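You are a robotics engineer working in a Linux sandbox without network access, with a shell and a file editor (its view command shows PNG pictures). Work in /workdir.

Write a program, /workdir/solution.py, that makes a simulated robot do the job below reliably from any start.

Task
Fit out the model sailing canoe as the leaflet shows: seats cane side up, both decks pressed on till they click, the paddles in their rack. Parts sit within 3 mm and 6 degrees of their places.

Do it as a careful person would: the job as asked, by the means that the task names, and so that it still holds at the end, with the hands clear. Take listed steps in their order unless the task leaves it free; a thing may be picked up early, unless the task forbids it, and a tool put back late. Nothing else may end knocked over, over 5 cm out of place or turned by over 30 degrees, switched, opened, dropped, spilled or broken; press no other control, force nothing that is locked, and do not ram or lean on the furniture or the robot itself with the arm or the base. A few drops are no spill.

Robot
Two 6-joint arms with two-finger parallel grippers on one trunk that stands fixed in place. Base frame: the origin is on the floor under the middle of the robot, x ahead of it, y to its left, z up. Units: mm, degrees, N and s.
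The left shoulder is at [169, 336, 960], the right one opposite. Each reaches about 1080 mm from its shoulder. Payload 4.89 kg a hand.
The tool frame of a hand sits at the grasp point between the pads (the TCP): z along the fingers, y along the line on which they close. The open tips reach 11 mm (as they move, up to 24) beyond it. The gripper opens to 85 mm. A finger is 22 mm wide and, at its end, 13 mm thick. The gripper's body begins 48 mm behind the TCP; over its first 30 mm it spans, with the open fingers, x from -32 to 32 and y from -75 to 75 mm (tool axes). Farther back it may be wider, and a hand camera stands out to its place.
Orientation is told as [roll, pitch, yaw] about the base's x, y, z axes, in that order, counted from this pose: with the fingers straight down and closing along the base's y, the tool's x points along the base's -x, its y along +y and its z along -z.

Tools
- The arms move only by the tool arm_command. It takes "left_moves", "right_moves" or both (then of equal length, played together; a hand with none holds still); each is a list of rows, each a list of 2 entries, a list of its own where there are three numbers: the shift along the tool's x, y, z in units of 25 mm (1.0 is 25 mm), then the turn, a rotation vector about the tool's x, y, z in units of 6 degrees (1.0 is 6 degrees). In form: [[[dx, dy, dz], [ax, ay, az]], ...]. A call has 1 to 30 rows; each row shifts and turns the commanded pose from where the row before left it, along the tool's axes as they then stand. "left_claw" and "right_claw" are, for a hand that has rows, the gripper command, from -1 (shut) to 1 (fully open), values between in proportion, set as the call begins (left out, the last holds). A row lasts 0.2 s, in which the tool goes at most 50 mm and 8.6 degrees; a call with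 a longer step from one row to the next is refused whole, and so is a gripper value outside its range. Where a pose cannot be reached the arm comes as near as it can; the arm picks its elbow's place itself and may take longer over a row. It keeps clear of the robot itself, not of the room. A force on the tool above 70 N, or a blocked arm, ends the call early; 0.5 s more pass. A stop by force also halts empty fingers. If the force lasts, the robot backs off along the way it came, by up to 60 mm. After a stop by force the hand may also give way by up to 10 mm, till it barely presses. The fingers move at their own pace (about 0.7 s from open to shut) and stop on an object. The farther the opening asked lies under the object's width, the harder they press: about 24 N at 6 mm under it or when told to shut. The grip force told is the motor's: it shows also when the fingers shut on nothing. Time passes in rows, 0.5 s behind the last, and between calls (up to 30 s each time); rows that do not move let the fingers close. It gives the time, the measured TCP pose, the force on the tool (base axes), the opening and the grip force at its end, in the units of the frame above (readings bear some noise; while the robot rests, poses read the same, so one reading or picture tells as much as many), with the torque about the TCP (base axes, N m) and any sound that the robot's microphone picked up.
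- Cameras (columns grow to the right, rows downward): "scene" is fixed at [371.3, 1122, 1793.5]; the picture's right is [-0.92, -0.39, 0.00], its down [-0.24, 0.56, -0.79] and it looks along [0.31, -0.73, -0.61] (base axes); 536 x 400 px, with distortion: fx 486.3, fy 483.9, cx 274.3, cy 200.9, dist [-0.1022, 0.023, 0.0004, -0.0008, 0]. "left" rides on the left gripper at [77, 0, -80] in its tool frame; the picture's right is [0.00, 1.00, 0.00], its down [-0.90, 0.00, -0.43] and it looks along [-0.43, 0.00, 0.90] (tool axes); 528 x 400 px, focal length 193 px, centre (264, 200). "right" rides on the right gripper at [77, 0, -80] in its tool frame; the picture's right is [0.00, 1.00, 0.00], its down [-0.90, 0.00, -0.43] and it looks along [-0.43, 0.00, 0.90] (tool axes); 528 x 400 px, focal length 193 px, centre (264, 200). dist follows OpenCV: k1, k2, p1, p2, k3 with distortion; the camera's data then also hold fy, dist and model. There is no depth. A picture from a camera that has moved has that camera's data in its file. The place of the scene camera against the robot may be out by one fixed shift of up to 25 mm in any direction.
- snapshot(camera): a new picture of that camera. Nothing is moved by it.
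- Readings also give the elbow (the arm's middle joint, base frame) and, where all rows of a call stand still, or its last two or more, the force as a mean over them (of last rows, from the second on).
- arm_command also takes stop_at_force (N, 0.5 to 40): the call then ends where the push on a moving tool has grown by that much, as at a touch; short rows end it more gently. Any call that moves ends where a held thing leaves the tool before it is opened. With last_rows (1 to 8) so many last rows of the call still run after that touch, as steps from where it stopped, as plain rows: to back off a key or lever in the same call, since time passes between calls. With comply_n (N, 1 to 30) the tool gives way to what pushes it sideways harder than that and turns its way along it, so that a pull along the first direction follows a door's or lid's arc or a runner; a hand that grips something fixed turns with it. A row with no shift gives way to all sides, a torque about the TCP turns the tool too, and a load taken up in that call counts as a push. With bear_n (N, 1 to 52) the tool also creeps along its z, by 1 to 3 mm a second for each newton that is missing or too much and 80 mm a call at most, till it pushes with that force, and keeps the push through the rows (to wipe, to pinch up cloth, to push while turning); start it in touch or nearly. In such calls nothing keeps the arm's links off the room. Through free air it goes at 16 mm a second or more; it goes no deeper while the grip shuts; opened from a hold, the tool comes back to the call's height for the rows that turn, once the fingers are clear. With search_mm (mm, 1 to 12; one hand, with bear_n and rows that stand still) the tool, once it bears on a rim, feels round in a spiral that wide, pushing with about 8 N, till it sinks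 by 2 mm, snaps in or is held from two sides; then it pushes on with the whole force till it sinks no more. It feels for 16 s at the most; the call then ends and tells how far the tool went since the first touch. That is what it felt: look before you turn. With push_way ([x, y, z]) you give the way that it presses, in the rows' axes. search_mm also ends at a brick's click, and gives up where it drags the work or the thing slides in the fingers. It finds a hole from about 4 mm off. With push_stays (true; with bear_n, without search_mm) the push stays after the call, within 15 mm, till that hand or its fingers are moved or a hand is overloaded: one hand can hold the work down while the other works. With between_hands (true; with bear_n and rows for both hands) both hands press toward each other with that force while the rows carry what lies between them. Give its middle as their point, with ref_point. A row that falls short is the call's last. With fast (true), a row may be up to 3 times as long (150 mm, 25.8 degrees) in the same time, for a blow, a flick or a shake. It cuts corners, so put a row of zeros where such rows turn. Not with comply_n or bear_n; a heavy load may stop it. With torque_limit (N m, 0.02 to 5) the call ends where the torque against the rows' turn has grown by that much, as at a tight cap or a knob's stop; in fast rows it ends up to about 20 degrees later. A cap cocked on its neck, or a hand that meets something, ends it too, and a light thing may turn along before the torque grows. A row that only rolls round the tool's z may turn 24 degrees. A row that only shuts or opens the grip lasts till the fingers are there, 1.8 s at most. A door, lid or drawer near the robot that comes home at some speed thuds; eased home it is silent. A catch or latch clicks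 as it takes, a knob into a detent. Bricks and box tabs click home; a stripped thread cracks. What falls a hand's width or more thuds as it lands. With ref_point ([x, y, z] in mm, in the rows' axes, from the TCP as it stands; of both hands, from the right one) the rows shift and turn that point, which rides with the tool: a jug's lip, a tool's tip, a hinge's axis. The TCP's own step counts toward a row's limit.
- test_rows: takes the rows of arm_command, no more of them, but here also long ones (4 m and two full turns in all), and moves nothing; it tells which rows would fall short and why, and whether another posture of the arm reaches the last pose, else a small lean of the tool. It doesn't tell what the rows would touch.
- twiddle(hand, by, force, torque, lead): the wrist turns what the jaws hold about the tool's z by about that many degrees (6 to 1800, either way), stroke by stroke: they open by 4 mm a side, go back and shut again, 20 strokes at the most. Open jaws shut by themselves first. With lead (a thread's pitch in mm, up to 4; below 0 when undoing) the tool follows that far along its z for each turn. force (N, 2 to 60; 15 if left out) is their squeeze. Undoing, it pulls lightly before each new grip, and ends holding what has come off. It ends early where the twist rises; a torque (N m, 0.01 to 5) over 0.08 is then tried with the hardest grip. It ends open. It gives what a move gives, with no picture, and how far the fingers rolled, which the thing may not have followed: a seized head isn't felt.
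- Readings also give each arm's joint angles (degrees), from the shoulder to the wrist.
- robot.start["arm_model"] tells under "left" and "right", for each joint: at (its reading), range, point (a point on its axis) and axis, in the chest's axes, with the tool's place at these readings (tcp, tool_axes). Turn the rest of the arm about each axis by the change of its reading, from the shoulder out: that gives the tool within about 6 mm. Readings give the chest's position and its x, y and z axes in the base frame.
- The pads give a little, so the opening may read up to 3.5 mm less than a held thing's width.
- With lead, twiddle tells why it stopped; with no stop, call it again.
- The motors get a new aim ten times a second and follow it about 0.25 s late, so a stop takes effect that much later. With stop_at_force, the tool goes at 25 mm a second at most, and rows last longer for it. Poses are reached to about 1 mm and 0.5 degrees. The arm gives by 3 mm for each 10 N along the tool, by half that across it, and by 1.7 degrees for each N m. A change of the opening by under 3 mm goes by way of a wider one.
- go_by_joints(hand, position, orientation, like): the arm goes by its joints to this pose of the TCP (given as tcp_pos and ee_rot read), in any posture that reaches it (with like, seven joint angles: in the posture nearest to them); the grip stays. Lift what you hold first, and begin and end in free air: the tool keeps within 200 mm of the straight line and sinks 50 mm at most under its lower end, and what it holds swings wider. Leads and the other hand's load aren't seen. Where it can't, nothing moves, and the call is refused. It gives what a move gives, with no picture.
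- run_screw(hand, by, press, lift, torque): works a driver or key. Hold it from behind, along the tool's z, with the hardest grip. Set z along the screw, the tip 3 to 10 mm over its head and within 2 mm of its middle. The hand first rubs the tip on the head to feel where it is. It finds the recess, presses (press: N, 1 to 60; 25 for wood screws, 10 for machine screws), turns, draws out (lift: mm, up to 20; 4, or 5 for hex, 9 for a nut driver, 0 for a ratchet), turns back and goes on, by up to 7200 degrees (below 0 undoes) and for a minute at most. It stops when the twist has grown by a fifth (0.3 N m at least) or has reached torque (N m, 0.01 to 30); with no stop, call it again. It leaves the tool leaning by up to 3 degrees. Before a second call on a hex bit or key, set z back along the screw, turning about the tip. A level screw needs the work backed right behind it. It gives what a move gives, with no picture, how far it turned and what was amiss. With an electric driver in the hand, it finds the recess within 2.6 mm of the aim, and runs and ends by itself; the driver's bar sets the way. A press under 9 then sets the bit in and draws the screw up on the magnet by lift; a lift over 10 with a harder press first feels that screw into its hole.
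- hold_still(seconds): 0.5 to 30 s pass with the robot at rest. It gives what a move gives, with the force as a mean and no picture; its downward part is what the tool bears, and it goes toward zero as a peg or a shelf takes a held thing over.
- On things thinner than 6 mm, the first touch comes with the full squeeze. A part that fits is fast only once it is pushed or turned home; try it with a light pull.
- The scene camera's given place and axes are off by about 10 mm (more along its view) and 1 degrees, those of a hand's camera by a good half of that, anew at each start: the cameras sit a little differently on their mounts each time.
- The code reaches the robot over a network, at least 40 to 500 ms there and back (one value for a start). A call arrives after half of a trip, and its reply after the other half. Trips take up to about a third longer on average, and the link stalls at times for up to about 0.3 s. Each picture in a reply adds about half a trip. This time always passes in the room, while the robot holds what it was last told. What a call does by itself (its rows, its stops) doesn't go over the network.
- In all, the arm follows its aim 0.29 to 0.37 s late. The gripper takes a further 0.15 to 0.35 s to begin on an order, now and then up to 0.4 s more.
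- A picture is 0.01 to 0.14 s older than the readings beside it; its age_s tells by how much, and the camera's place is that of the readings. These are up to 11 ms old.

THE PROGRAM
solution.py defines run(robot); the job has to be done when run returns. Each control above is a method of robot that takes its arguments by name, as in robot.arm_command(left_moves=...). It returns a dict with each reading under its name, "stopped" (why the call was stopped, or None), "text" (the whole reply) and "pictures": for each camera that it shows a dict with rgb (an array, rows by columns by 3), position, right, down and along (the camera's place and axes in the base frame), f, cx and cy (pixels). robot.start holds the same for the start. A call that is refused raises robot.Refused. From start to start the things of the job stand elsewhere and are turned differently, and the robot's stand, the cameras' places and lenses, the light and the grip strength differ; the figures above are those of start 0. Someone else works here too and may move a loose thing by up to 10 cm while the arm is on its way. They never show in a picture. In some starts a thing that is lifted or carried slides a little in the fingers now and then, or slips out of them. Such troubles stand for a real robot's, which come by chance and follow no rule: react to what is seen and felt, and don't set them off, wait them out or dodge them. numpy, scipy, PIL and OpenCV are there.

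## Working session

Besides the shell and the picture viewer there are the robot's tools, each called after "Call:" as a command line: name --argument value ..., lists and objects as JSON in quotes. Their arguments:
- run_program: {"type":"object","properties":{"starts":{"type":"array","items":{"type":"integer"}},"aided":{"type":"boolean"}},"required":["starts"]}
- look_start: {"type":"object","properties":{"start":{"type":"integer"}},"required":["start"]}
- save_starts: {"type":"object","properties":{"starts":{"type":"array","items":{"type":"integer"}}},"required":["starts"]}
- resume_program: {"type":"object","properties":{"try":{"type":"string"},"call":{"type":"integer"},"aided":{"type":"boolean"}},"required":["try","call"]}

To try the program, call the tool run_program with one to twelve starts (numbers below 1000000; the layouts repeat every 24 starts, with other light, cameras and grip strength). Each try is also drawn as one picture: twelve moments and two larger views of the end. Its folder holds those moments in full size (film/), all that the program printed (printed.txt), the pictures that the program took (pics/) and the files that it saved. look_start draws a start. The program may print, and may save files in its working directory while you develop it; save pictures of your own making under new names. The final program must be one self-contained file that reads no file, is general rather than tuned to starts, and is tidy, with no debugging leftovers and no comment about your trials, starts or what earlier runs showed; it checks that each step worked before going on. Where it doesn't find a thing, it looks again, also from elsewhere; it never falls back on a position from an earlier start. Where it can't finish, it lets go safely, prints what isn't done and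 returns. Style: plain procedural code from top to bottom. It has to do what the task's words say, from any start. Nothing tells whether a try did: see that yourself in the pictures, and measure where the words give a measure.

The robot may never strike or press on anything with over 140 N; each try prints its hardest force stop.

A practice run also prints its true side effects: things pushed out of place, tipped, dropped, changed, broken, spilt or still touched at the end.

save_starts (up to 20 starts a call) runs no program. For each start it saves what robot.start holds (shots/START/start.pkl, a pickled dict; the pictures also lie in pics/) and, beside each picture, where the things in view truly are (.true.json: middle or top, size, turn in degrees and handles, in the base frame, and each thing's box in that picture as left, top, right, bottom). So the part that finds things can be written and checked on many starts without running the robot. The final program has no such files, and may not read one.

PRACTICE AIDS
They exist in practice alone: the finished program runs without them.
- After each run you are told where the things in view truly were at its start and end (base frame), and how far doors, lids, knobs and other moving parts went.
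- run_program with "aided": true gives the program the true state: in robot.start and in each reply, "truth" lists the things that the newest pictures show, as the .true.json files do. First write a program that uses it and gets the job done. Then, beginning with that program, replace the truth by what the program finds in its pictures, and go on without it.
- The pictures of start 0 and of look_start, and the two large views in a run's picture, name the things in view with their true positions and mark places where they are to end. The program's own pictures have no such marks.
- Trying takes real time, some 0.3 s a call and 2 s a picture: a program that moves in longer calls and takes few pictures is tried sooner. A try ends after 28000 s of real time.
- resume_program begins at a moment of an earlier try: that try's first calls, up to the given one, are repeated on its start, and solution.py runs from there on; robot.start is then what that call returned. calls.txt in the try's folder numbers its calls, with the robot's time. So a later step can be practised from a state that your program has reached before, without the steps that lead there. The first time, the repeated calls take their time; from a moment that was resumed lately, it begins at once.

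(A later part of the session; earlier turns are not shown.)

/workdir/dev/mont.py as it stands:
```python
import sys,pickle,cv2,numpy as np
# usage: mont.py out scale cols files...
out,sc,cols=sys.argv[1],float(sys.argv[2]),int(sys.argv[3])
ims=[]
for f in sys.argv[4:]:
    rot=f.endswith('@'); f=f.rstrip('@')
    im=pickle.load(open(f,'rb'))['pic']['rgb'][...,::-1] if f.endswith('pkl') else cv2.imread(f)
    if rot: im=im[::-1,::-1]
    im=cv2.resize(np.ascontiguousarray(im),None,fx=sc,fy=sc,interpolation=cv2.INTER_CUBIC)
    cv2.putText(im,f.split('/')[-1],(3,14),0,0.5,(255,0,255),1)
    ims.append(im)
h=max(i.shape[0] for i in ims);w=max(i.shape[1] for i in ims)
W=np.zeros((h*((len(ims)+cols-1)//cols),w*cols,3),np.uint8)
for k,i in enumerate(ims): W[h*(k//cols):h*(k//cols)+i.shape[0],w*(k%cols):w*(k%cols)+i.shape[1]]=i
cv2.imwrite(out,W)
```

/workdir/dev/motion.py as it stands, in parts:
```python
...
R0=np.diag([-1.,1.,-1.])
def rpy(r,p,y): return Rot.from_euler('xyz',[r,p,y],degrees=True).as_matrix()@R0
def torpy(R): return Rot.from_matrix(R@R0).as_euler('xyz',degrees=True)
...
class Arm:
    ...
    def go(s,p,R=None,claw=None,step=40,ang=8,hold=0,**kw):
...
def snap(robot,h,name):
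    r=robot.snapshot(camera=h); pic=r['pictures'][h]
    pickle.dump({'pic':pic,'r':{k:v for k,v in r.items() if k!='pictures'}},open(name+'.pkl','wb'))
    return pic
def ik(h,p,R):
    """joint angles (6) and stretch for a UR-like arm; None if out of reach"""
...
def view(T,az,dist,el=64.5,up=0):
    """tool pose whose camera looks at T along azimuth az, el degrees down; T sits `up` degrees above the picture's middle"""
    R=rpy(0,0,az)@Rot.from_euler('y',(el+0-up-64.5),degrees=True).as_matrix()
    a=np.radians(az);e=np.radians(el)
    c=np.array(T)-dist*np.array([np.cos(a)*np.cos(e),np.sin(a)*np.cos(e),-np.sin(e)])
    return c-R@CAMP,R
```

Call:
run_program --starts '[4]' --aided true

```text
start 4: the program ran to its end; ended at 123 s after 104 calls; force stops 0; side effects: none; picture: runs/006_start4/film.png
truly, at the start (base frame, mm): short seat middle [830.0, 384.0, 744.0], turned 102.0 degrees; carrying yoke middle [930.0, 274.0, 760.0], turned -77.0 degrees; long seat middle [942.0, 218.0, 760.0], turned -77.0 degrees; mast thwart middle [759.0, 385.0, 744.0], turned -7.0 degrees; floor board middle [911.0, 37.0, 744.0], turned -93.0 degrees; mast middle [947.0, -204.0, 838.0], turned -96.0 degrees; pennant middle [925.0, -405.0, 783.0], turned 84.0 degrees; paddle middle [936.0, -302.0, 811.0], turned -6.0 degrees; paddle middle [932.0, -343.0, 811.0], turned -6.0 degrees; bow deck middle [769.0, -314.0, 752.0], turned -176.0 degrees; stern deck middle [666.0, 313.0, 752.0], turned -119.0 degrees; canoe hull middle [722.0, 10.0, 789.0], turned -90.0 degrees
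truly, at the end (base frame, mm): short seat middle [830.0, 384.0, 744.0], turned 102.0 degrees; carrying yoke middle [930.0, 274.0, 760.0], turned -77.0 degrees; long seat middle [942.0, 218.0, 760.0], turned -77.0 degrees; mast thwart middle [759.0, 385.0, 744.0], turned -7.0 degrees; floor board middle [911.0, 37.0, 744.0], turned -93.0 degrees; mast middle [947.0, -204.0, 838.0], turned -96.0 degrees; pennant middle [925.0, -405.0, 783.0], turned 84.0 degrees; paddle middle [936.0, -302.0, 811.0], turned -6.0 degrees; paddle middle [932.0, -343.0, 811.0], turned -6.0 degrees; bow deck middle [769.0, -314.0, 752.0], turned -176.0 degrees; stern deck middle [666.0, 313.0, 752.0], turned -119.0 degrees; canoe hull middle [722.0, 10.0, 789.0], turned -90.0 degrees
48
```

```bash
cd /workdir; d=runs/006_start4; python3 dev/mont.py pics/m.png 1.7 2 $d/h00.pkl $d/h02.pkl $d/h07.pkl $d/h24.pkl $d/h26.pkl $d/h31.pkl
```

```text
(no output)
```

View /workdir/pics/m.png

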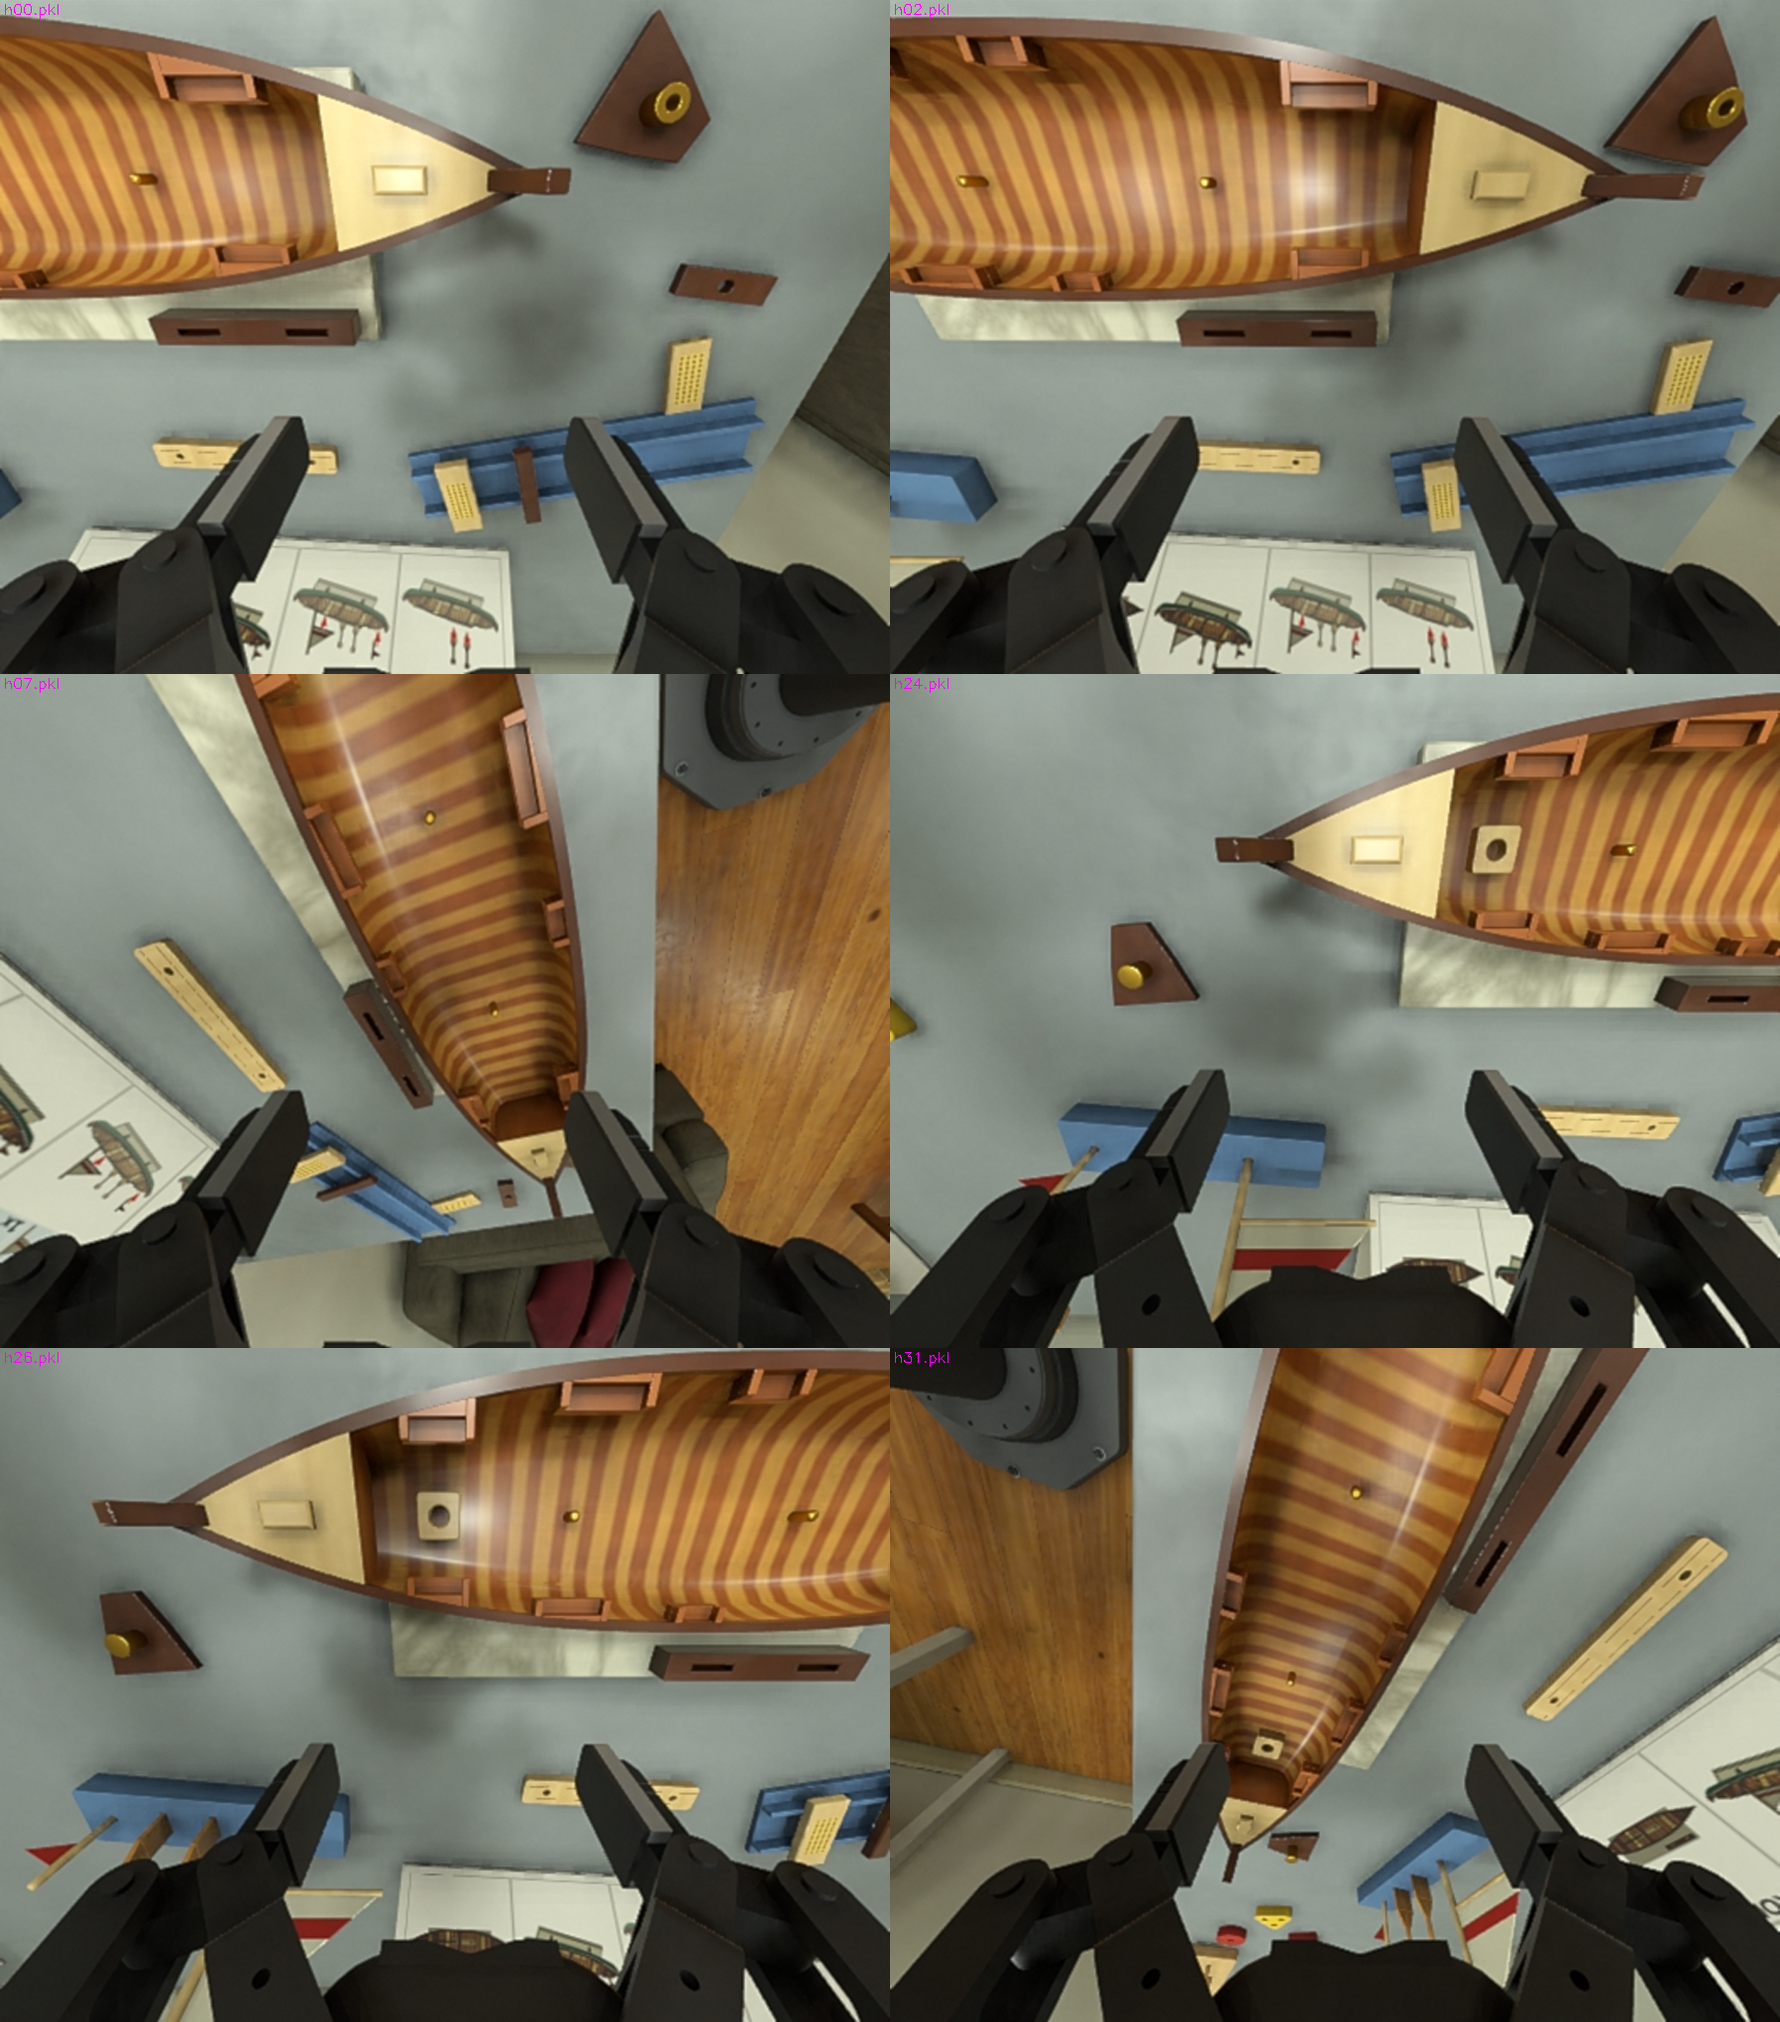

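```bash
cd /workdir; cat > dev/ba.py <<'E'
import numpy as np,cv2,pickle,glob,sys
from scipy.spatial.transform import Rotation as Rot
from scipy.optimize import least_squares
exec(open('/workdir/dev/motion.py').read())
def load(f):
    d=pickle.load(open(f,'rb'));p=d['pic'];r=d['r']
    h=min(('left','right'),key=lambda h:np.linalg.norm(np.array(r[h+'_tcp_pos'])-p['position']))
    C=np.stack([p['right'],p['down'],p['along']],1); C=Rot.from_matrix(C).as_matrix()
    return dict(h=h,rgb=p['rgb'],c=np.array(p['position']),C=C,tp=np.array(r[h+'_tcp_pos']),tR=rpy(*r[h+'_ee_rot']),name=f,r=r,f=p['f'])
def cam(v,e):
    return v['c']+v['C']@e[:3], v['C']@Rot.from_rotvec(np.radians(e[3:6])).as_matrix()
def proj(v,e,P):
    c,C=cam(v,e);q=(P-c)@C; x=q[...,:2]/q[...,2:]
    f=193+(e[6] if len(e)>6 else 0)
    if len(e)>7: x=x*(1+e[7]*(x**2).sum(-1,keepdims=True))
    pp=np.array([263.5,199.5])+(e[8:10] if len(e)>8 else 0)
    return x*f+pp
def rays(v,e,uv):
    c,C=cam(v,e);f=193+(e[6] if len(e)>6 else 0)
    pp=np.array([263.5,199.5])+(e[8:10] if len(e)>8 else 0)
    x=(uv-pp)/f
    if len(e)>7:
        x0=x.copy()
        for _ in range(4): x=x0/(1+e[7]*(x**2).sum(-1,keepdims=True))
    d=np.concatenate([x,np.ones(x.shape[:-1]+(1,))],-1)@C.T
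    return c,d/np.linalg.norm(d,axis=-1,keepdims=True)
def match(V):
    sift=cv2.SIFT_create(contrastThreshold=0.01,enable_precise_upscale=True)
    for h in ('left','right'):
        ims=[v['rgb'] for v in V if v['h']==h]
        if not ims: continue
        m=(np.percentile(np.stack(ims).max(-1),85,axis=0)<110).astype(np.uint8); m[:230]=0
        m=1-cv2.dilate(m,np.ones((15,15)))
        for v in V:
            if v['h']==h:
                k,v['des']=sift.detectAndCompute(cv2.cvtColor(v['rgb'],cv2.COLOR_RGB2GRAY),m)
                v['kp']=np.array([q.pt for q in k])
    bf=cv2.BFMatcher();M=[]
    for i in range(len(V)):
        for j in range(i):
            a,b=V[i],V[j]
            ms=[m for m,n in bf.knnMatch(a['des'],b['des'],k=2) if m.distance<0.7*n.distance]
            if len(ms)<8: continue
            M.append((i,j,a['kp'][[m.queryIdx for m in ms]],b['kp'][[m.trainIdx for m in ms]]))
    return M
def epi(V,E,M):
    out=[]
    for i,j,ua,ub in M:
        ca,da=rays(V[i],E[V[i]['h']],ua);cb,db=rays(V[j],E[V[j]['h']],ub)
        t=cb-ca
        na=np.cross(t,db);nb=np.cross(t,da)
        out.append((da*na).sum(1)/np.sqrt((na**2).sum(1)+(nb**2).sum(1))*193)
    return out
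def calibrate(V,M,n=6):
    x=np.zeros(2*n)
    def mk(x): return {'left':x[:n],'right':x[n:]}
    for th in (12,4,1.5,1.0):
        r=epi(V,mk(x),M)
        M2=[(i,j,a[np.abs(q)<th],b[np.abs(q)<th]) for (i,j,a,b),q in zip(M,r) if (np.abs(q)<th).sum()>3]
        s=least_squares(lambda x:np.concatenate(epi(V,mk(x),M2)+[x*1e-3]),x,loss='cauchy',f_scale=th/4)
        x=s.x
    print('n',len(s.fun),'median',np.median(np.abs(s.fun)));print(np.round(x.reshape(2,n),3))
    return mk(x)
if __name__=='__main__':
    V=[load(f) for f in sorted(glob.glob(sys.argv[1]))]
    print('campos',np.mean([v['tR'].T@(v['c']-v['tp']) for v in V],0),np.std([v['tR'].T@(v['c']-v['tp']) for v in V],0))
    print(np.mean([v['tR'].T@v['C'] for v in V],0))
    M=match(V)
    E=calibrate(V,M,6); calibrate(V,M,7); calibrate(V,M,10)
    pickle.dump(E,open(sys.argv[2],'wb'))
E
time python3 dev/ba.py 'runs/006_start4/h*.pkl' dev/E4.pkl
```

```text
Traceback (most recent call last):
  File "/workdir/dev/ba.py", line 65, in <module>
    V=[load(f) for f in sorted(glob.glob(sys.argv[1]))]
       ~~~~^^^
  File "/workdir/dev/ba.py", line 7, in load
    h=min(('left','right'),key=lambda h:np.linalg.norm(np.array(r[h+'_tcp_pos'])-p['position']))
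  File "/workdir/dev/ba.py", line 7, in <lambda>
    h=min(('left','right'),key=lambda h:np.linalg.norm(np.array(r[h+'_tcp_pos'])-p['position']))
                                                                ~^^^^^^^^^^^^^^
KeyError: 'left_tcp_pos'

real	0m1.021s
user	0m0.962s
sys	0m0.144s
```

```bash
cd /workdir; python3 - <<'E'
import pickle,glob
d=pickle.load(open('runs/006_start4/h00.pkl','rb'));print({k:(v if k!='truth' else len(v)) for k,v in d['r'].items()},{k:v for k,v in d['pic'].items() if k!='rgb'})
for i,f in enumerate(sorted(glob.glob('runs/006_start4/h*.pkl'))):
    d=pickle.load(open(f,'rb'));d['h']='left' if i<24 else 'right';pickle.dump(d,open(f,'wb'))
import numpy as np
exec(open('dev/motion.py').read())
o=[];cs=[]
for s in range(24):
    d=pickle.load(open(f'shots/{s}/start.pkl','rb'))
    for h in('left','right'):
        p=d['pictures'][h];R=rpy(*d[h+'_ee_rot'])
        o.append(R.T@(p['position']-d[h+'_tcp_pos']));cs.append(R.T@np.stack([p['right'],p['down'],p['along']],1))
        assert p['f']==193
print(np.mean(o,0),np.std(o,0));print(np.mean(cs,0),np.std(cs,0))
E
sed -i "s/pickle.dump({'pic':pic,/pickle.dump({'h':h,'pic':pic,/" dev/motion.py
python3 - <<'E'
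s=open('/workdir/dev/ba.py').read()
a=s.index("    h=min(");b=s.index("    C=np.stack")
s=s[:a]+"    h=d['h']\n"+s[b:]
s=s.replace(",tp=np.array(r[h+'_tcp_pos']),tR=rpy(*r[h+'_ee_rot'])","")
s='\n'.join(l for l in s.split('\n') if "v['tR']" not in l)
open('/workdir/dev/ba.py','w').write(s)
E
time python3 dev/ba.py 'runs/006_start4/h*.pkl' dev/E4.pkl
```

```text
{'stopped': None, 'text': 'taken', 'taken': '', 'truth': 14} {'position': array([696.3, 201.5, 961. ]), 'right': array([2.e-04, 1.e+00, 2.e-04]), 'down': array([ 9.024e-01, -2.000e-04,  4.308e-01]), 'along': array([ 4.308e-01,  1.000e-04, -9.024e-01]), 'f': 193.0, 'cx': 264.0, 'cy': 200.0, 'age_s': 0.08}
[ 7.69375000e+01  1.49973853e-02 -8.03041688e+01] [0.39614023 0.22419892 0.65285976]
[[-9.58333333e-05 -9.02766667e-01 -4.30143750e-01]
 [ 1.00000008e+00 -2.30171243e-05 -1.90632786e-04]
 [ 1.62694528e-04 -4.30143719e-01  9.02766769e-01]] [[8.75109120e-04 3.53160335e-04 7.26551859e-04]
 [3.95884209e-07 7.84183442e-04 7.44526636e-04]
 [6.51252660e-04 7.26511091e-04 3.53024917e-04]]
n 20055 median 0.08620339610163898
[[ 2.287 -3.192  9.001 -0.376  0.06  -0.304]
 [-4.296  1.276  0.585 -0.661 -0.129 -0.141]]
n 20053 median 0.086068461965479
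[[ 2.305 -3.188  8.85  -0.378  0.055 -0.301  0.139]
 [-4.287  1.273  0.522 -0.662 -0.132 -0.137  0.097]]
n 20055 median 0.0860568211276232
[[ 2.333 -3.166  8.807 -0.368  0.066 -0.304  0.121  0.     0.08  -0.025]
 [-4.284  1.285  0.479 -0.655 -0.129 -0.137  0.107  0.     0.018 -0.019]]
real	5m22.627s
user	5m58.800s
sys	0m0.756s
```

```bash
cd /workdir; cat > dev/ortho.py <<'E'
import sys; sys.path.insert(0,'/workdir/dev')
from ba import *
def gmask(V):
    M={}
    for h in ('left','right'):
        ims=[v['rgb'] for v in V if v['h']==h]
        if not ims: continue
        m=(np.percentile(np.stack(ims).max(-1),80,axis=0)<110).astype(np.uint8); m[:230]=0
        M[h]=1-cv2.dilate(m,np.ones((9,9)))
    return M
def plane(V,E,O,U,W,ur,wr,sc=8,pw=4,maxang=40,med=True,GM=None,nbest=6):
    """picture of the plane O+u*U+w*W; columns u, rows w"""
    O,U,W=[np.array(a,float) for a in (O,U,W)]
    us=np.arange(ur[0],ur[1],1/sc)+.5/sc;ws=np.arange(wr[0],wr[1],1/sc)+.5/sc
    P=O+us[None,:,None]*U+ws[:,None,None]*W
    N=np.cross(U,W);mid=P.mean((0,1));cand=[]
    for v in V:
        c,C=cam(v,E[v['h']]);d=c-mid;ca=abs(d@N)/np.linalg.norm(d)
        if ca<np.cos(np.radians(maxang)) or (mid-c)@C[:,2]<20: continue
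        uv=proj(v,E[v['h']],P).astype(np.float32)
        ok=cv2.remap(GM[v['h']] if GM else np.ones((400,528),np.uint8),uv[...,0],uv[...,1],cv2.INTER_NEAREST)
        if ok.mean()<0.97: continue
        cand.append((ca**pw/((mid-c)@C[:,2]),cv2.remap(v['rgb'],uv[...,0],uv[...,1],cv2.INTER_CUBIC).astype(np.float32)))
    cand.sort(key=lambda a:-a[0]);cand=cand[:nbest]
    S=np.stack([c[1] for c in cand])
    return S.mean(0),S,us,ws
def grid(im,ur,wr,sc,step=5,label=''):
    im=np.ascontiguousarray(np.clip(im,0,255).astype(np.uint8)[...,::-1])
    for u in np.arange(np.ceil(ur[0]/step)*step,ur[1],step):
        x=int(round((u-ur[0])*sc)); cv2.line(im,(x,0),(x,6),(255,255,0),1)
        if u%(2*step)==0: cv2.putText(im,'%g'%u,(x-10,17),0,0.38,(255,255,0),1)
        for w in np.arange(np.ceil(wr[0]/step)*step,wr[1],step):
            y=int(round((w-wr[0])*sc)); im[max(y-1,0):y+1,max(x-1,0):x+1]=(255,255,0)
    for w in np.arange(np.ceil(wr[0]/step)*step,wr[1],step):
        y=int(round((w-wr[0])*sc))
        if w%(2*step)==0: cv2.putText(im,'%g'%w,(2,y+4),0,0.38,(255,255,0),1)
    cv2.putText(im,label,(30,im.shape[0]-6),0,0.5,(255,0,255),2)
    return im
def sweep(V,E,c,half,zs,GM,maxang=50,nbest=10):
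    out=[]
    for z in zs:
        m,S,_,_=plane(V,E,[c[0],c[1],z],[0,1,0],[1,0,0],(-half[1],half[1]),(-half[0],half[0]),sc=3,maxang=maxang,GM=GM,nbest=nbest)
        g=S.mean(-1);g=g-g.mean((1,2),keepdims=True);g/=g.std((1,2),keepdims=True)
        out.append(g.var(0).mean())
    return np.array(out)
def tile(ims,cols):
    h=max(i.shape[0] for i in ims)+4;w=max(i.shape[1] for i in ims)+4
    W=np.zeros((h*((len(ims)+cols-1)//cols),w*cols,3),np.uint8)
    for k,i in enumerate(ims): W[h*(k//cols):h*(k//cols)+i.shape[0],w*(k%cols):w*(k%cols)+i.shape[1]]=i
    return W
E
cat > dev/h1.py <<'E'
from ortho import *
V=[load(f) for f in sorted(glob.glob('/workdir/runs/006_start4/h*.pkl'))];E=pickle.load(open('/workdir/dev/E4.pkl','rb'));GM=gmask(V)
O=[700,10,0]
E
cat > dev/t.py <<'E'
from h1 import *
ims=[]
for yr in ((-250,-125),(-125,0),(0,125),(125,250)):
    m,S,_,_=plane(V,E,[700,10,812],[0,1,0],[1,0,0],yr,(-60,100),sc=4,GM=GM,nbest=1,pw=20)
    ims.append(grid(m,yr,(-60,100),4,10))
cv2.imwrite('/workdir/pics/m.png',tile(ims,4))
E
cd dev; time python3 t.py
```

```text
real	0m4.364s
user	0m4.209s
sys	0m0.450s
```

View /workdir/pics/m.png

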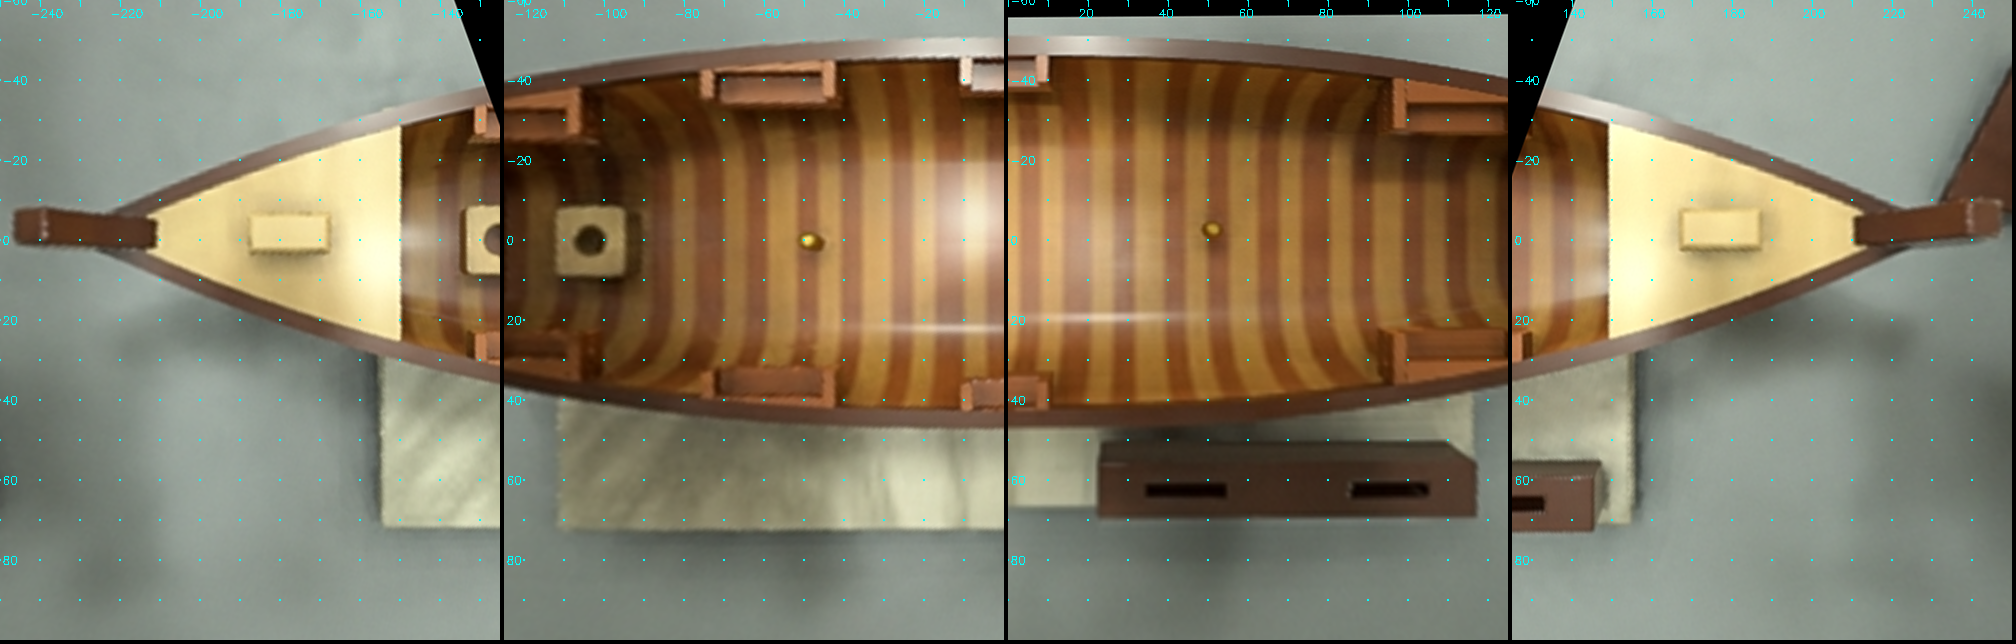

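```bash
cd /workdir/dev; cat > t.py <<'E'
from h1 import *
F={'plate edge aft':((700,10+150),(15,5)),'plate edge fwd':((700,10-150),(15,5)),'stud aft':((700,10+178),(8,13)),'stud fwd':((700,10-178),(8,13)),
'step':((700,10-118),(7,7)),'floor':((700,10),(15,30)),'floor2':((700,90),(10,15)),'floor3':((700,-70),(10,15)),'pin aft':((700,10+55),(3,3)),'pin fwd':((700,10-55),(3,3)),'slot1':((700+84,10+55),(6,18)),'slot2':((700+84,10+115),(6,18)),
'base':((700+85,10-100),(15,25)),'gunwale0':((750,30),(6,8)),'gunwale-':((650,30),(6,8)),'cleat yoke':((740,10),(6,12)),'cleat long':((737,10-60),(5,18)),'cleat short':((728,10+112),(5,18)),'cleat thw':((727,10-118),(5,15))}
for k,(c,h) in F.items():
    zs=np.arange(738,830,1.0); s=sweep(V,E,c,h,zs,GM,maxang=40,nbest=8); i=s.argmin()
    z2=np.arange(zs[i]-1.5,zs[i]+1.5,0.25); s2=sweep(V,E,c,h,z2,GM,maxang=40,nbest=8)
    print(k,z2[s2.argmin()],round(s2.min(),3),flush=True)
E
time python3 t.py
```

```text
plate edge aft 814.25 0.044
plate edge fwd 814.0 0.044
stud aft 818.5 0.315
stud fwd 818.0 0.371
step 789.25 0.049
floor 779.75 0.437
floor2 779.75 0.403
floor3 779.5 0.468
pin aft 790.0 0.223
pin fwd 789.25 0.197
slot1 776.0 0.125
slot2 776.0 0.139
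base 757.75 0.086
gunwale0 803.0 0.393
gunwale- 805.0 0.167
cleat yoke 813.75 0.32
cleat long 814.0 0.395
cleat short 814.5 0.217
cleat thw 814.0 0.423
real	0m30.252s
user	0m30.248s
sys	0m0.191s
```

```bash
cd /workdir/dev; cat > t.py <<'E'
from h1 import *
ims=[]
sc=9
for z,yr,xr,lab in ((814,(-140,-95),(-48,48),'thw'),(814,(-82,-37),(-52,52),'long'),(814,(-22,22),(-54,54),'yoke'),(814,(90,135),(-48,48),'short')):
    m,S,_,_=plane(V,E,[700,10,z],[0,1,0],[1,0,0],yr,xr,sc=sc,GM=GM,nbest=6,pw=4)
    ims.append(grid(m*1.2,yr,xr,sc,5,lab))
a=tile(ims,4);ims=[]
for z,yr,xr,lab in ((814,(140,225),(-40,40),'plate'),(818.5,(160,195),(-15,15),'stud'),(789.25,(-135,-100),(-15,15),'step'),(776,(20,145),(65,100),'rack')):
    s=sc if lab!='rack' else 6
    m,S,_,_=plane(V,E,[700,10,z],[0,1,0],[1,0,0],yr,xr,sc=s,GM=GM,nbest=6,pw=4)
    ims.append(grid(m*(1.0 if lab!='rack' else 1.8),yr,xr,s,5,lab))
b=np.zeros((730,a.shape[1],3),np.uint8); b[:ims[0].shape[0],:ims[0].shape[1]]=ims[0]
b[:270,780:780+315]=ims[1];b[:270,1110:1110+315]=ims[2];b[300:300+210,780:780+750]=ims[3]
cv2.imwrite('/workdir/pics/m.png',np.vstack([a,b]))
E
time python3 t.py
```

```text
real	0m8.110s
user	0m7.219s
sys	0m1.076s
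```

View /workdir/pics/m.png

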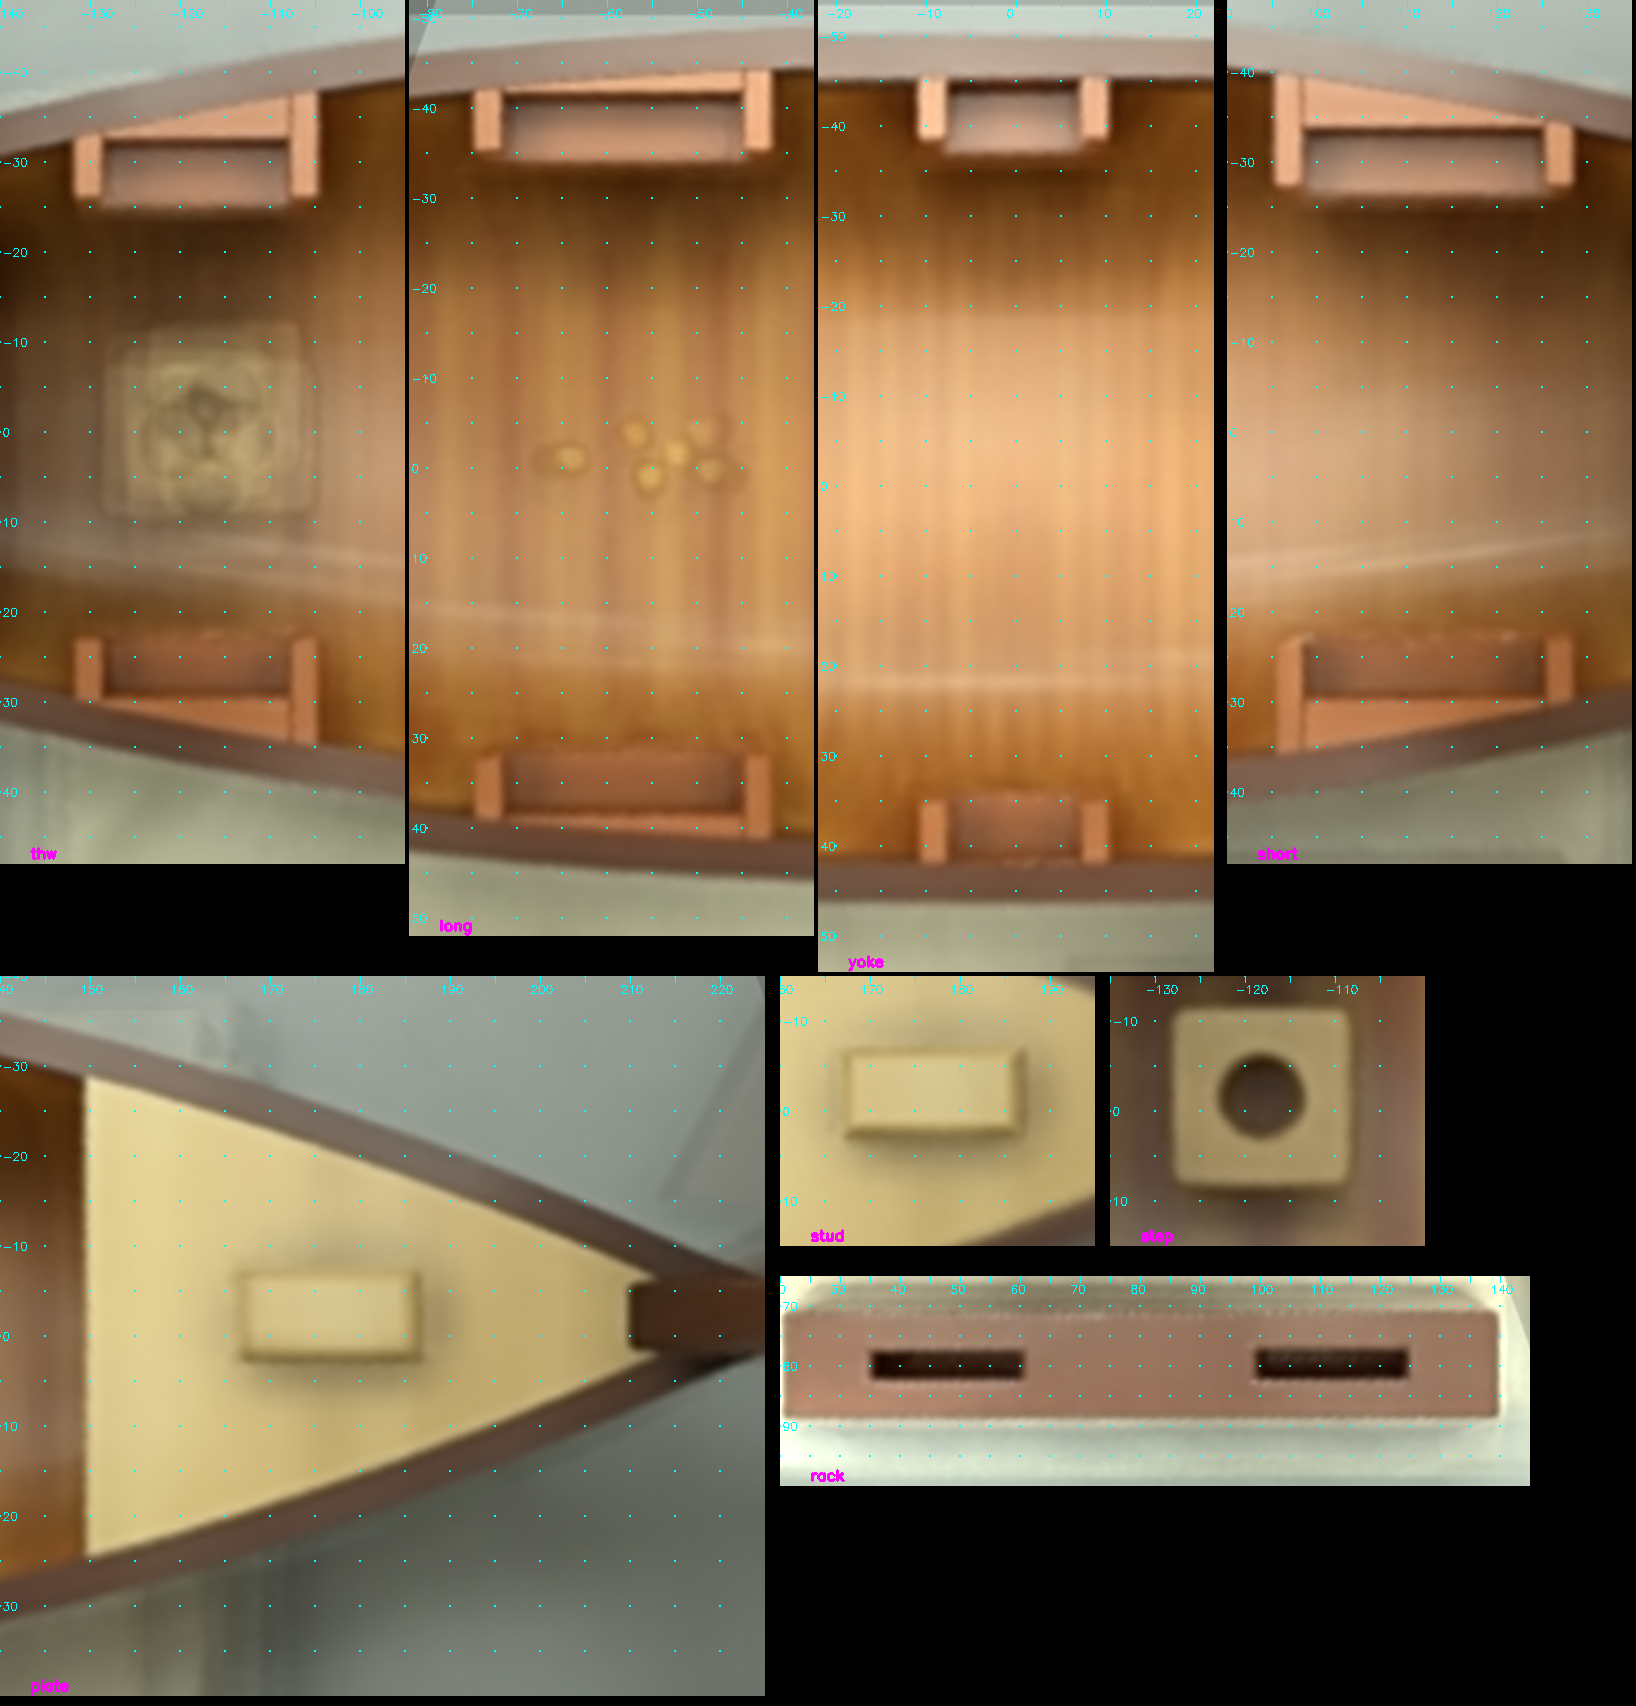

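```bash
cd /workdir; cat >> dev/motion.py <<'E'
def goyaw(A,p,R,**kw):
    y0=torpy(A.R)[2]; y1=torpy(R)[2]
    a=ik(A.h,A.p,A.R)[2]; b=ik(A.h,p,R)[2]
    if abs(a-b)>150:
        A.go((A.p+np.array(p))/2,rpy(0,0,y0+(b-a)/2))
    return A.go(p,R,hold=2,**kw)
def snapA(A,name):
    r=A.r.snapshot(camera=A.h); pic=r['pictures'][A.h]
    pickle.dump({'h':A.h,'pic':pic,'r':{k:v for k,v in A.last.items() if k!='pictures'},'truth':r.get('truth')},open(name+'.pkl','wb'))
    return pic
E
cat dev/motion.py > solution.py; cat >> solution.py <<'E'
def run(robot):
    L=Arm(robot,'left');Rr=Arm(robot,'right')
    n=0
    def shots(A,T,specs,zmin,pre):
        nonlocal n
        for az,el,d,up in specs:
            p,R=view(T,az,d,el,up=up)
            k=ik(A.h,p,R)
            if k is None or k[0]>812 or abs(k[2])>168 or p[2]<zmin: print('skip',T,az,el,p,k); continue
            goyaw(A,p,R)
            snapA(A,pre+'%02d'%n); n+=1
    home=L.p.copy()
    L.go([700,380,1000],R0)
    sp=[(0,85,125,20),(0,50,150,0),(70,85,125,20),(70,50,150,0),(-70,85,125,20),(-70,50,150,0)]
    shots(L,[666,325,750],[(0,85,135,20),(0,50,170,0),(70,85,135,20),(-70,85,140,20),(-70,45,160,0),(-140,45,160,0)],785,'p')
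    goyaw(L,[720,380,900],R0)
    shots(L,[795,385,748],sp,775,'p')
    goyaw(L,[800,300,900],R0)
    shots(L,[925,260,760],[(0,70,130,5),(0,50,150,0),(-40,70,130,5),(30,60,150,0)],790,'p')
    goyaw(L,[800,200,920],R0)
    shots(L,[905,50,749],[(-20,60,150,0),(-40,55,170,0),(-60,60,160,0),(0,55,170,0)],790,'p')
    goyaw(L,[800,200,950],R0)
    L.go(home,R0)
    Rr.go([700,-350,1000],R0)
    shots(Rr,[769,-320,750],[(0,85,135,20),(0,50,170,0),(70,85,140,20),(70,45,160,0),(-60,85,140,20)],785,'p')
    goyaw(Rr,[740,-350,900],R0)
    for T,sp in (([930,-400,800],[(0,40,170,0),(0,20,170,0),(35,30,170,0),(60,40,190,0)]),([934,-322,830],[(0,45,190,0),(0,20,180,0),(30,25,190,0),(-25,25,190,0)]),([942,-230,860],[(0,20,200,0),(20,30,200,0),(-20,25,200,0)]),([936,-304,800],[(0,65,290,0),(0,50,260,0)])):
        shots(Rr,T,sp,800,'q')
    goyaw(Rr,[740,-350,1000],R0)
E
```

```text
(no output)
```

Call:
run_program --starts '[4]'

```text
start 4: the program ran to its end; ended at 120 s after 85 calls; force stops 0; side effects: none; picture: runs/007_start4/film.png
truly, at the start (base frame, mm): short seat middle [830.0, 384.0, 744.0], turned 102.0 degrees; carrying yoke middle [930.0, 274.0, 760.0], turned -77.0 degrees; long seat middle [942.0, 218.0, 760.0], turned -77.0 degrees; mast thwart middle [759.0, 385.0, 744.0], turned -7.0 degrees; floor board middle [911.0, 37.0, 744.0], turned -93.0 degrees; mast middle [947.0, -204.0, 838.0], turned -96.0 degrees; pennant middle [925.0, -405.0, 783.0], turned 84.0 degrees; paddle middle [936.0, -302.0, 811.0], turned -6.0 degrees; paddle middle [932.0, -343.0, 811.0], turned -6.0 degrees; bow deck middle [769.0, -314.0, 752.0], turned -176.0 degrees; stern deck middle [666.0, 313.0, 752.0], turned -119.0 degrees; canoe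 hull middle [722.0, 10.0, 789.0], turned -90.0 degrees
truly, at the end (base frame, mm): short seat middle [830.0, 384.0, 744.0], turned 102.0 degrees; carrying yoke middle [930.0, 274.0, 760.0], turned -77.0 degrees; long seat middle [942.0, 218.0, 760.0], turned -77.0 degrees; mast thwart middle [759.0, 385.0, 744.0], turned -7.0 degrees; floor board middle [911.0, 37.0, 744.0], turned -93.0 degrees; mast middle [947.0, -204.0, 838.0], turned -96.0 degrees; pennant middle [925.0, -405.0, 783.0], turned 84.0 degrees; paddle middle [936.0, -302.0, 811.0], turned -6.0 degrees; paddle middle [932.0, -343.0, 811.0], turned -6.0 degrees; bow deck middle [769.0, -314.0, 752.0], turned -176.0 degrees; stern deck middle [666.0, 313.0, 752.0], turned -119.0 degrees; wooden triangle middle [804.0, -525.0, 748.0], turned -42.0 degrees; parts block middle [936.0, -304.0, 751.0], turned -96.0 degrees; wooden circle middle [750.0, -640.0, 748.0], turned -90.0 degrees; canoe hull middle [722.0, 10.0, 789.0], turned -90.0 degrees; wooden square middle [880.0, -630.0, 748.0], turned -66.0 degrees
```

```bash
cd /workdir; d=runs/007_start4; cat $d/printed.txt; ls $d/*.pkl | xargs -n1 basename | tr '\n' ' '; python3 - <<'E'
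import sys;sys.path.insert(0,'dev')
from ba import *
for f in sorted(glob.glob('runs/007_start4/*.pkl')):
    v=load(f);r=v['r'];h=v['h'];R=rpy(*r[h+'_ee_rot'])
    print(h,np.round(R.T@(v['c']-r[h+'_tcp_pos']),2),np.round(np.degrees(Rot.from_matrix((R@CAMR).T@v['C']).as_rotvec()),2))
E
```

```text
p00.pkl p01.pkl p02.pkl p03.pkl p04.pkl p05.pkl p06.pkl p07.pkl p08.pkl p09.pkl p10.pkl p11.pkl p12.pkl p13.pkl p14.pkl p15.pkl p16.pkl p17.pkl p18.pkl p19.pkl p20.pkl p21.pkl p22.pkl p23.pkl p24.pkl q25.pkl q26.pkl q27.pkl q28.pkl q29.pkl q30.pkl q31.pkl q32.pkl q33.pkl q34.pkl q35.pkl q36.pkl q37.pkl left [ 77.11  -0.16 -80.83] [ 0.03 -0.01 -0.05]
left [ 76.88  -0.3  -80.59] [ 0.    0.06 -0.02]
left [ 76.96   0.35 -80.7 ] [-0.   -0.08 -0.01]
left [ 7.682e+01 -3.000e-02 -8.037e+01] [ 0.02  0.01 -0.02]
left [ 76.54  -0.28 -80.78] [0.04 0.03 0.01]
left [ 7.654e+01  7.000e-02 -8.054e+01] [0.1  0.06 0.  ]
left [ 7.680e+01  3.000e-02 -8.043e+01] [-0.06  0.02  0.09]
left [ 7.696e+01  2.000e-02 -8.064e+01] [-0.04 -0.04  0.03]
left [ 77.02   0.19 -80.63] [ 0.01 -0.   -0.  ]
left [ 7.664e+01  6.000e-02 -8.035e+01] [-0.02  0.01 -0.01]
left [ 76.77  -0.14 -80.5 ] [ 0.    0.03 -0.04]
left [ 76.64  -0.18 -80.45] [-0.    0.02  0.03]
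left [ 7.702e+01 -5.000e-02 -8.050e+01] [-0.05  0.    0.02]
left [ 77.02  -0.36 -80.79] [ 0.   -0.01 -0.05]
left [ 76.88  -0.33 -80.77] [-0.01  0.05 -0.01]
left [ 7.703e+01  8.000e-02 -8.064e+01] [ 0.01 -0.08  0.02]
left [ 76.87  -0.23 -80.88] [ 0.    0.01 -0.02]
left [ 7.683e+01  7.000e-02 -8.074e+01] [0.01 0.03 0.03]
left [ 76.87  -0.19 -80.68] [ 0.01 -0.03  0.01]
left [ 7.701e+01 -1.000e-02 -8.077e+01] [ 0.03 -0.02  0.02]
right [ 76.66  -0.43 -80.27] [-0.06 -0.   -0.04]
right [ 76.71   0.   -80.03] [-0.02 -0.04  0.03]
right [ 77.15  -0.37 -80.16] [-0.03 -0.03 -0.03]
right [ 76.81  -0.58 -80.5 ] [-0.02  0.03 -0.04]
right [ 76.62   0.17 -80.23] [-0.04  0.03  0.03]
right [ 76.42  -0.14 -80.21] [-0.01  0.01 -0.02]
right [ 76.5   -0.23 -80.23] [ 0.01 -0.02  0.04]
right [ 76.5   -0.54 -79.99] [-0.07 -0.   -0.06]
right [ 77.06  -0.55 -80.15] [-0.06 -0.03 -0.05]
right [ 76.34  -0.09 -80.4 ] [-0.06  0.01  0.04]
right [ 76.5   -0.2  -79.96] [-0.02 -0.04  0.03]
right [ 76.33  -0.34 -80.01] [-0.03  0.01  0.02]
right [ 76.41  -0.3  -79.93] [-0.01  0.07  0.02]
right [ 76.57  -0.14 -79.87] [-0.05  0.02  0.01]
right [ 76.55   0.14 -80.13] [-0.01 -0.03 -0.01]
right [ 76.29  -0.15 -80.12] [ 0.01 -0.01  0.06]
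right [ 76.61  -0.2  -80.53] [-0.01  0.02  0.06]
right [ 7.674e+01  6.000e-02 -8.031e+01] [-0.08  0.01  0.03]
```

```bash
cd /workdir; d=runs/007_start4; python3 dev/mont.py pics/m.png 1.6 2 $d/p04.pkl $d/p06.pkl $d/p12.pkl $d/p16.pkl $d/q26.pkl@ $d/q30.pkl@ 
```

```text
(no output)
```

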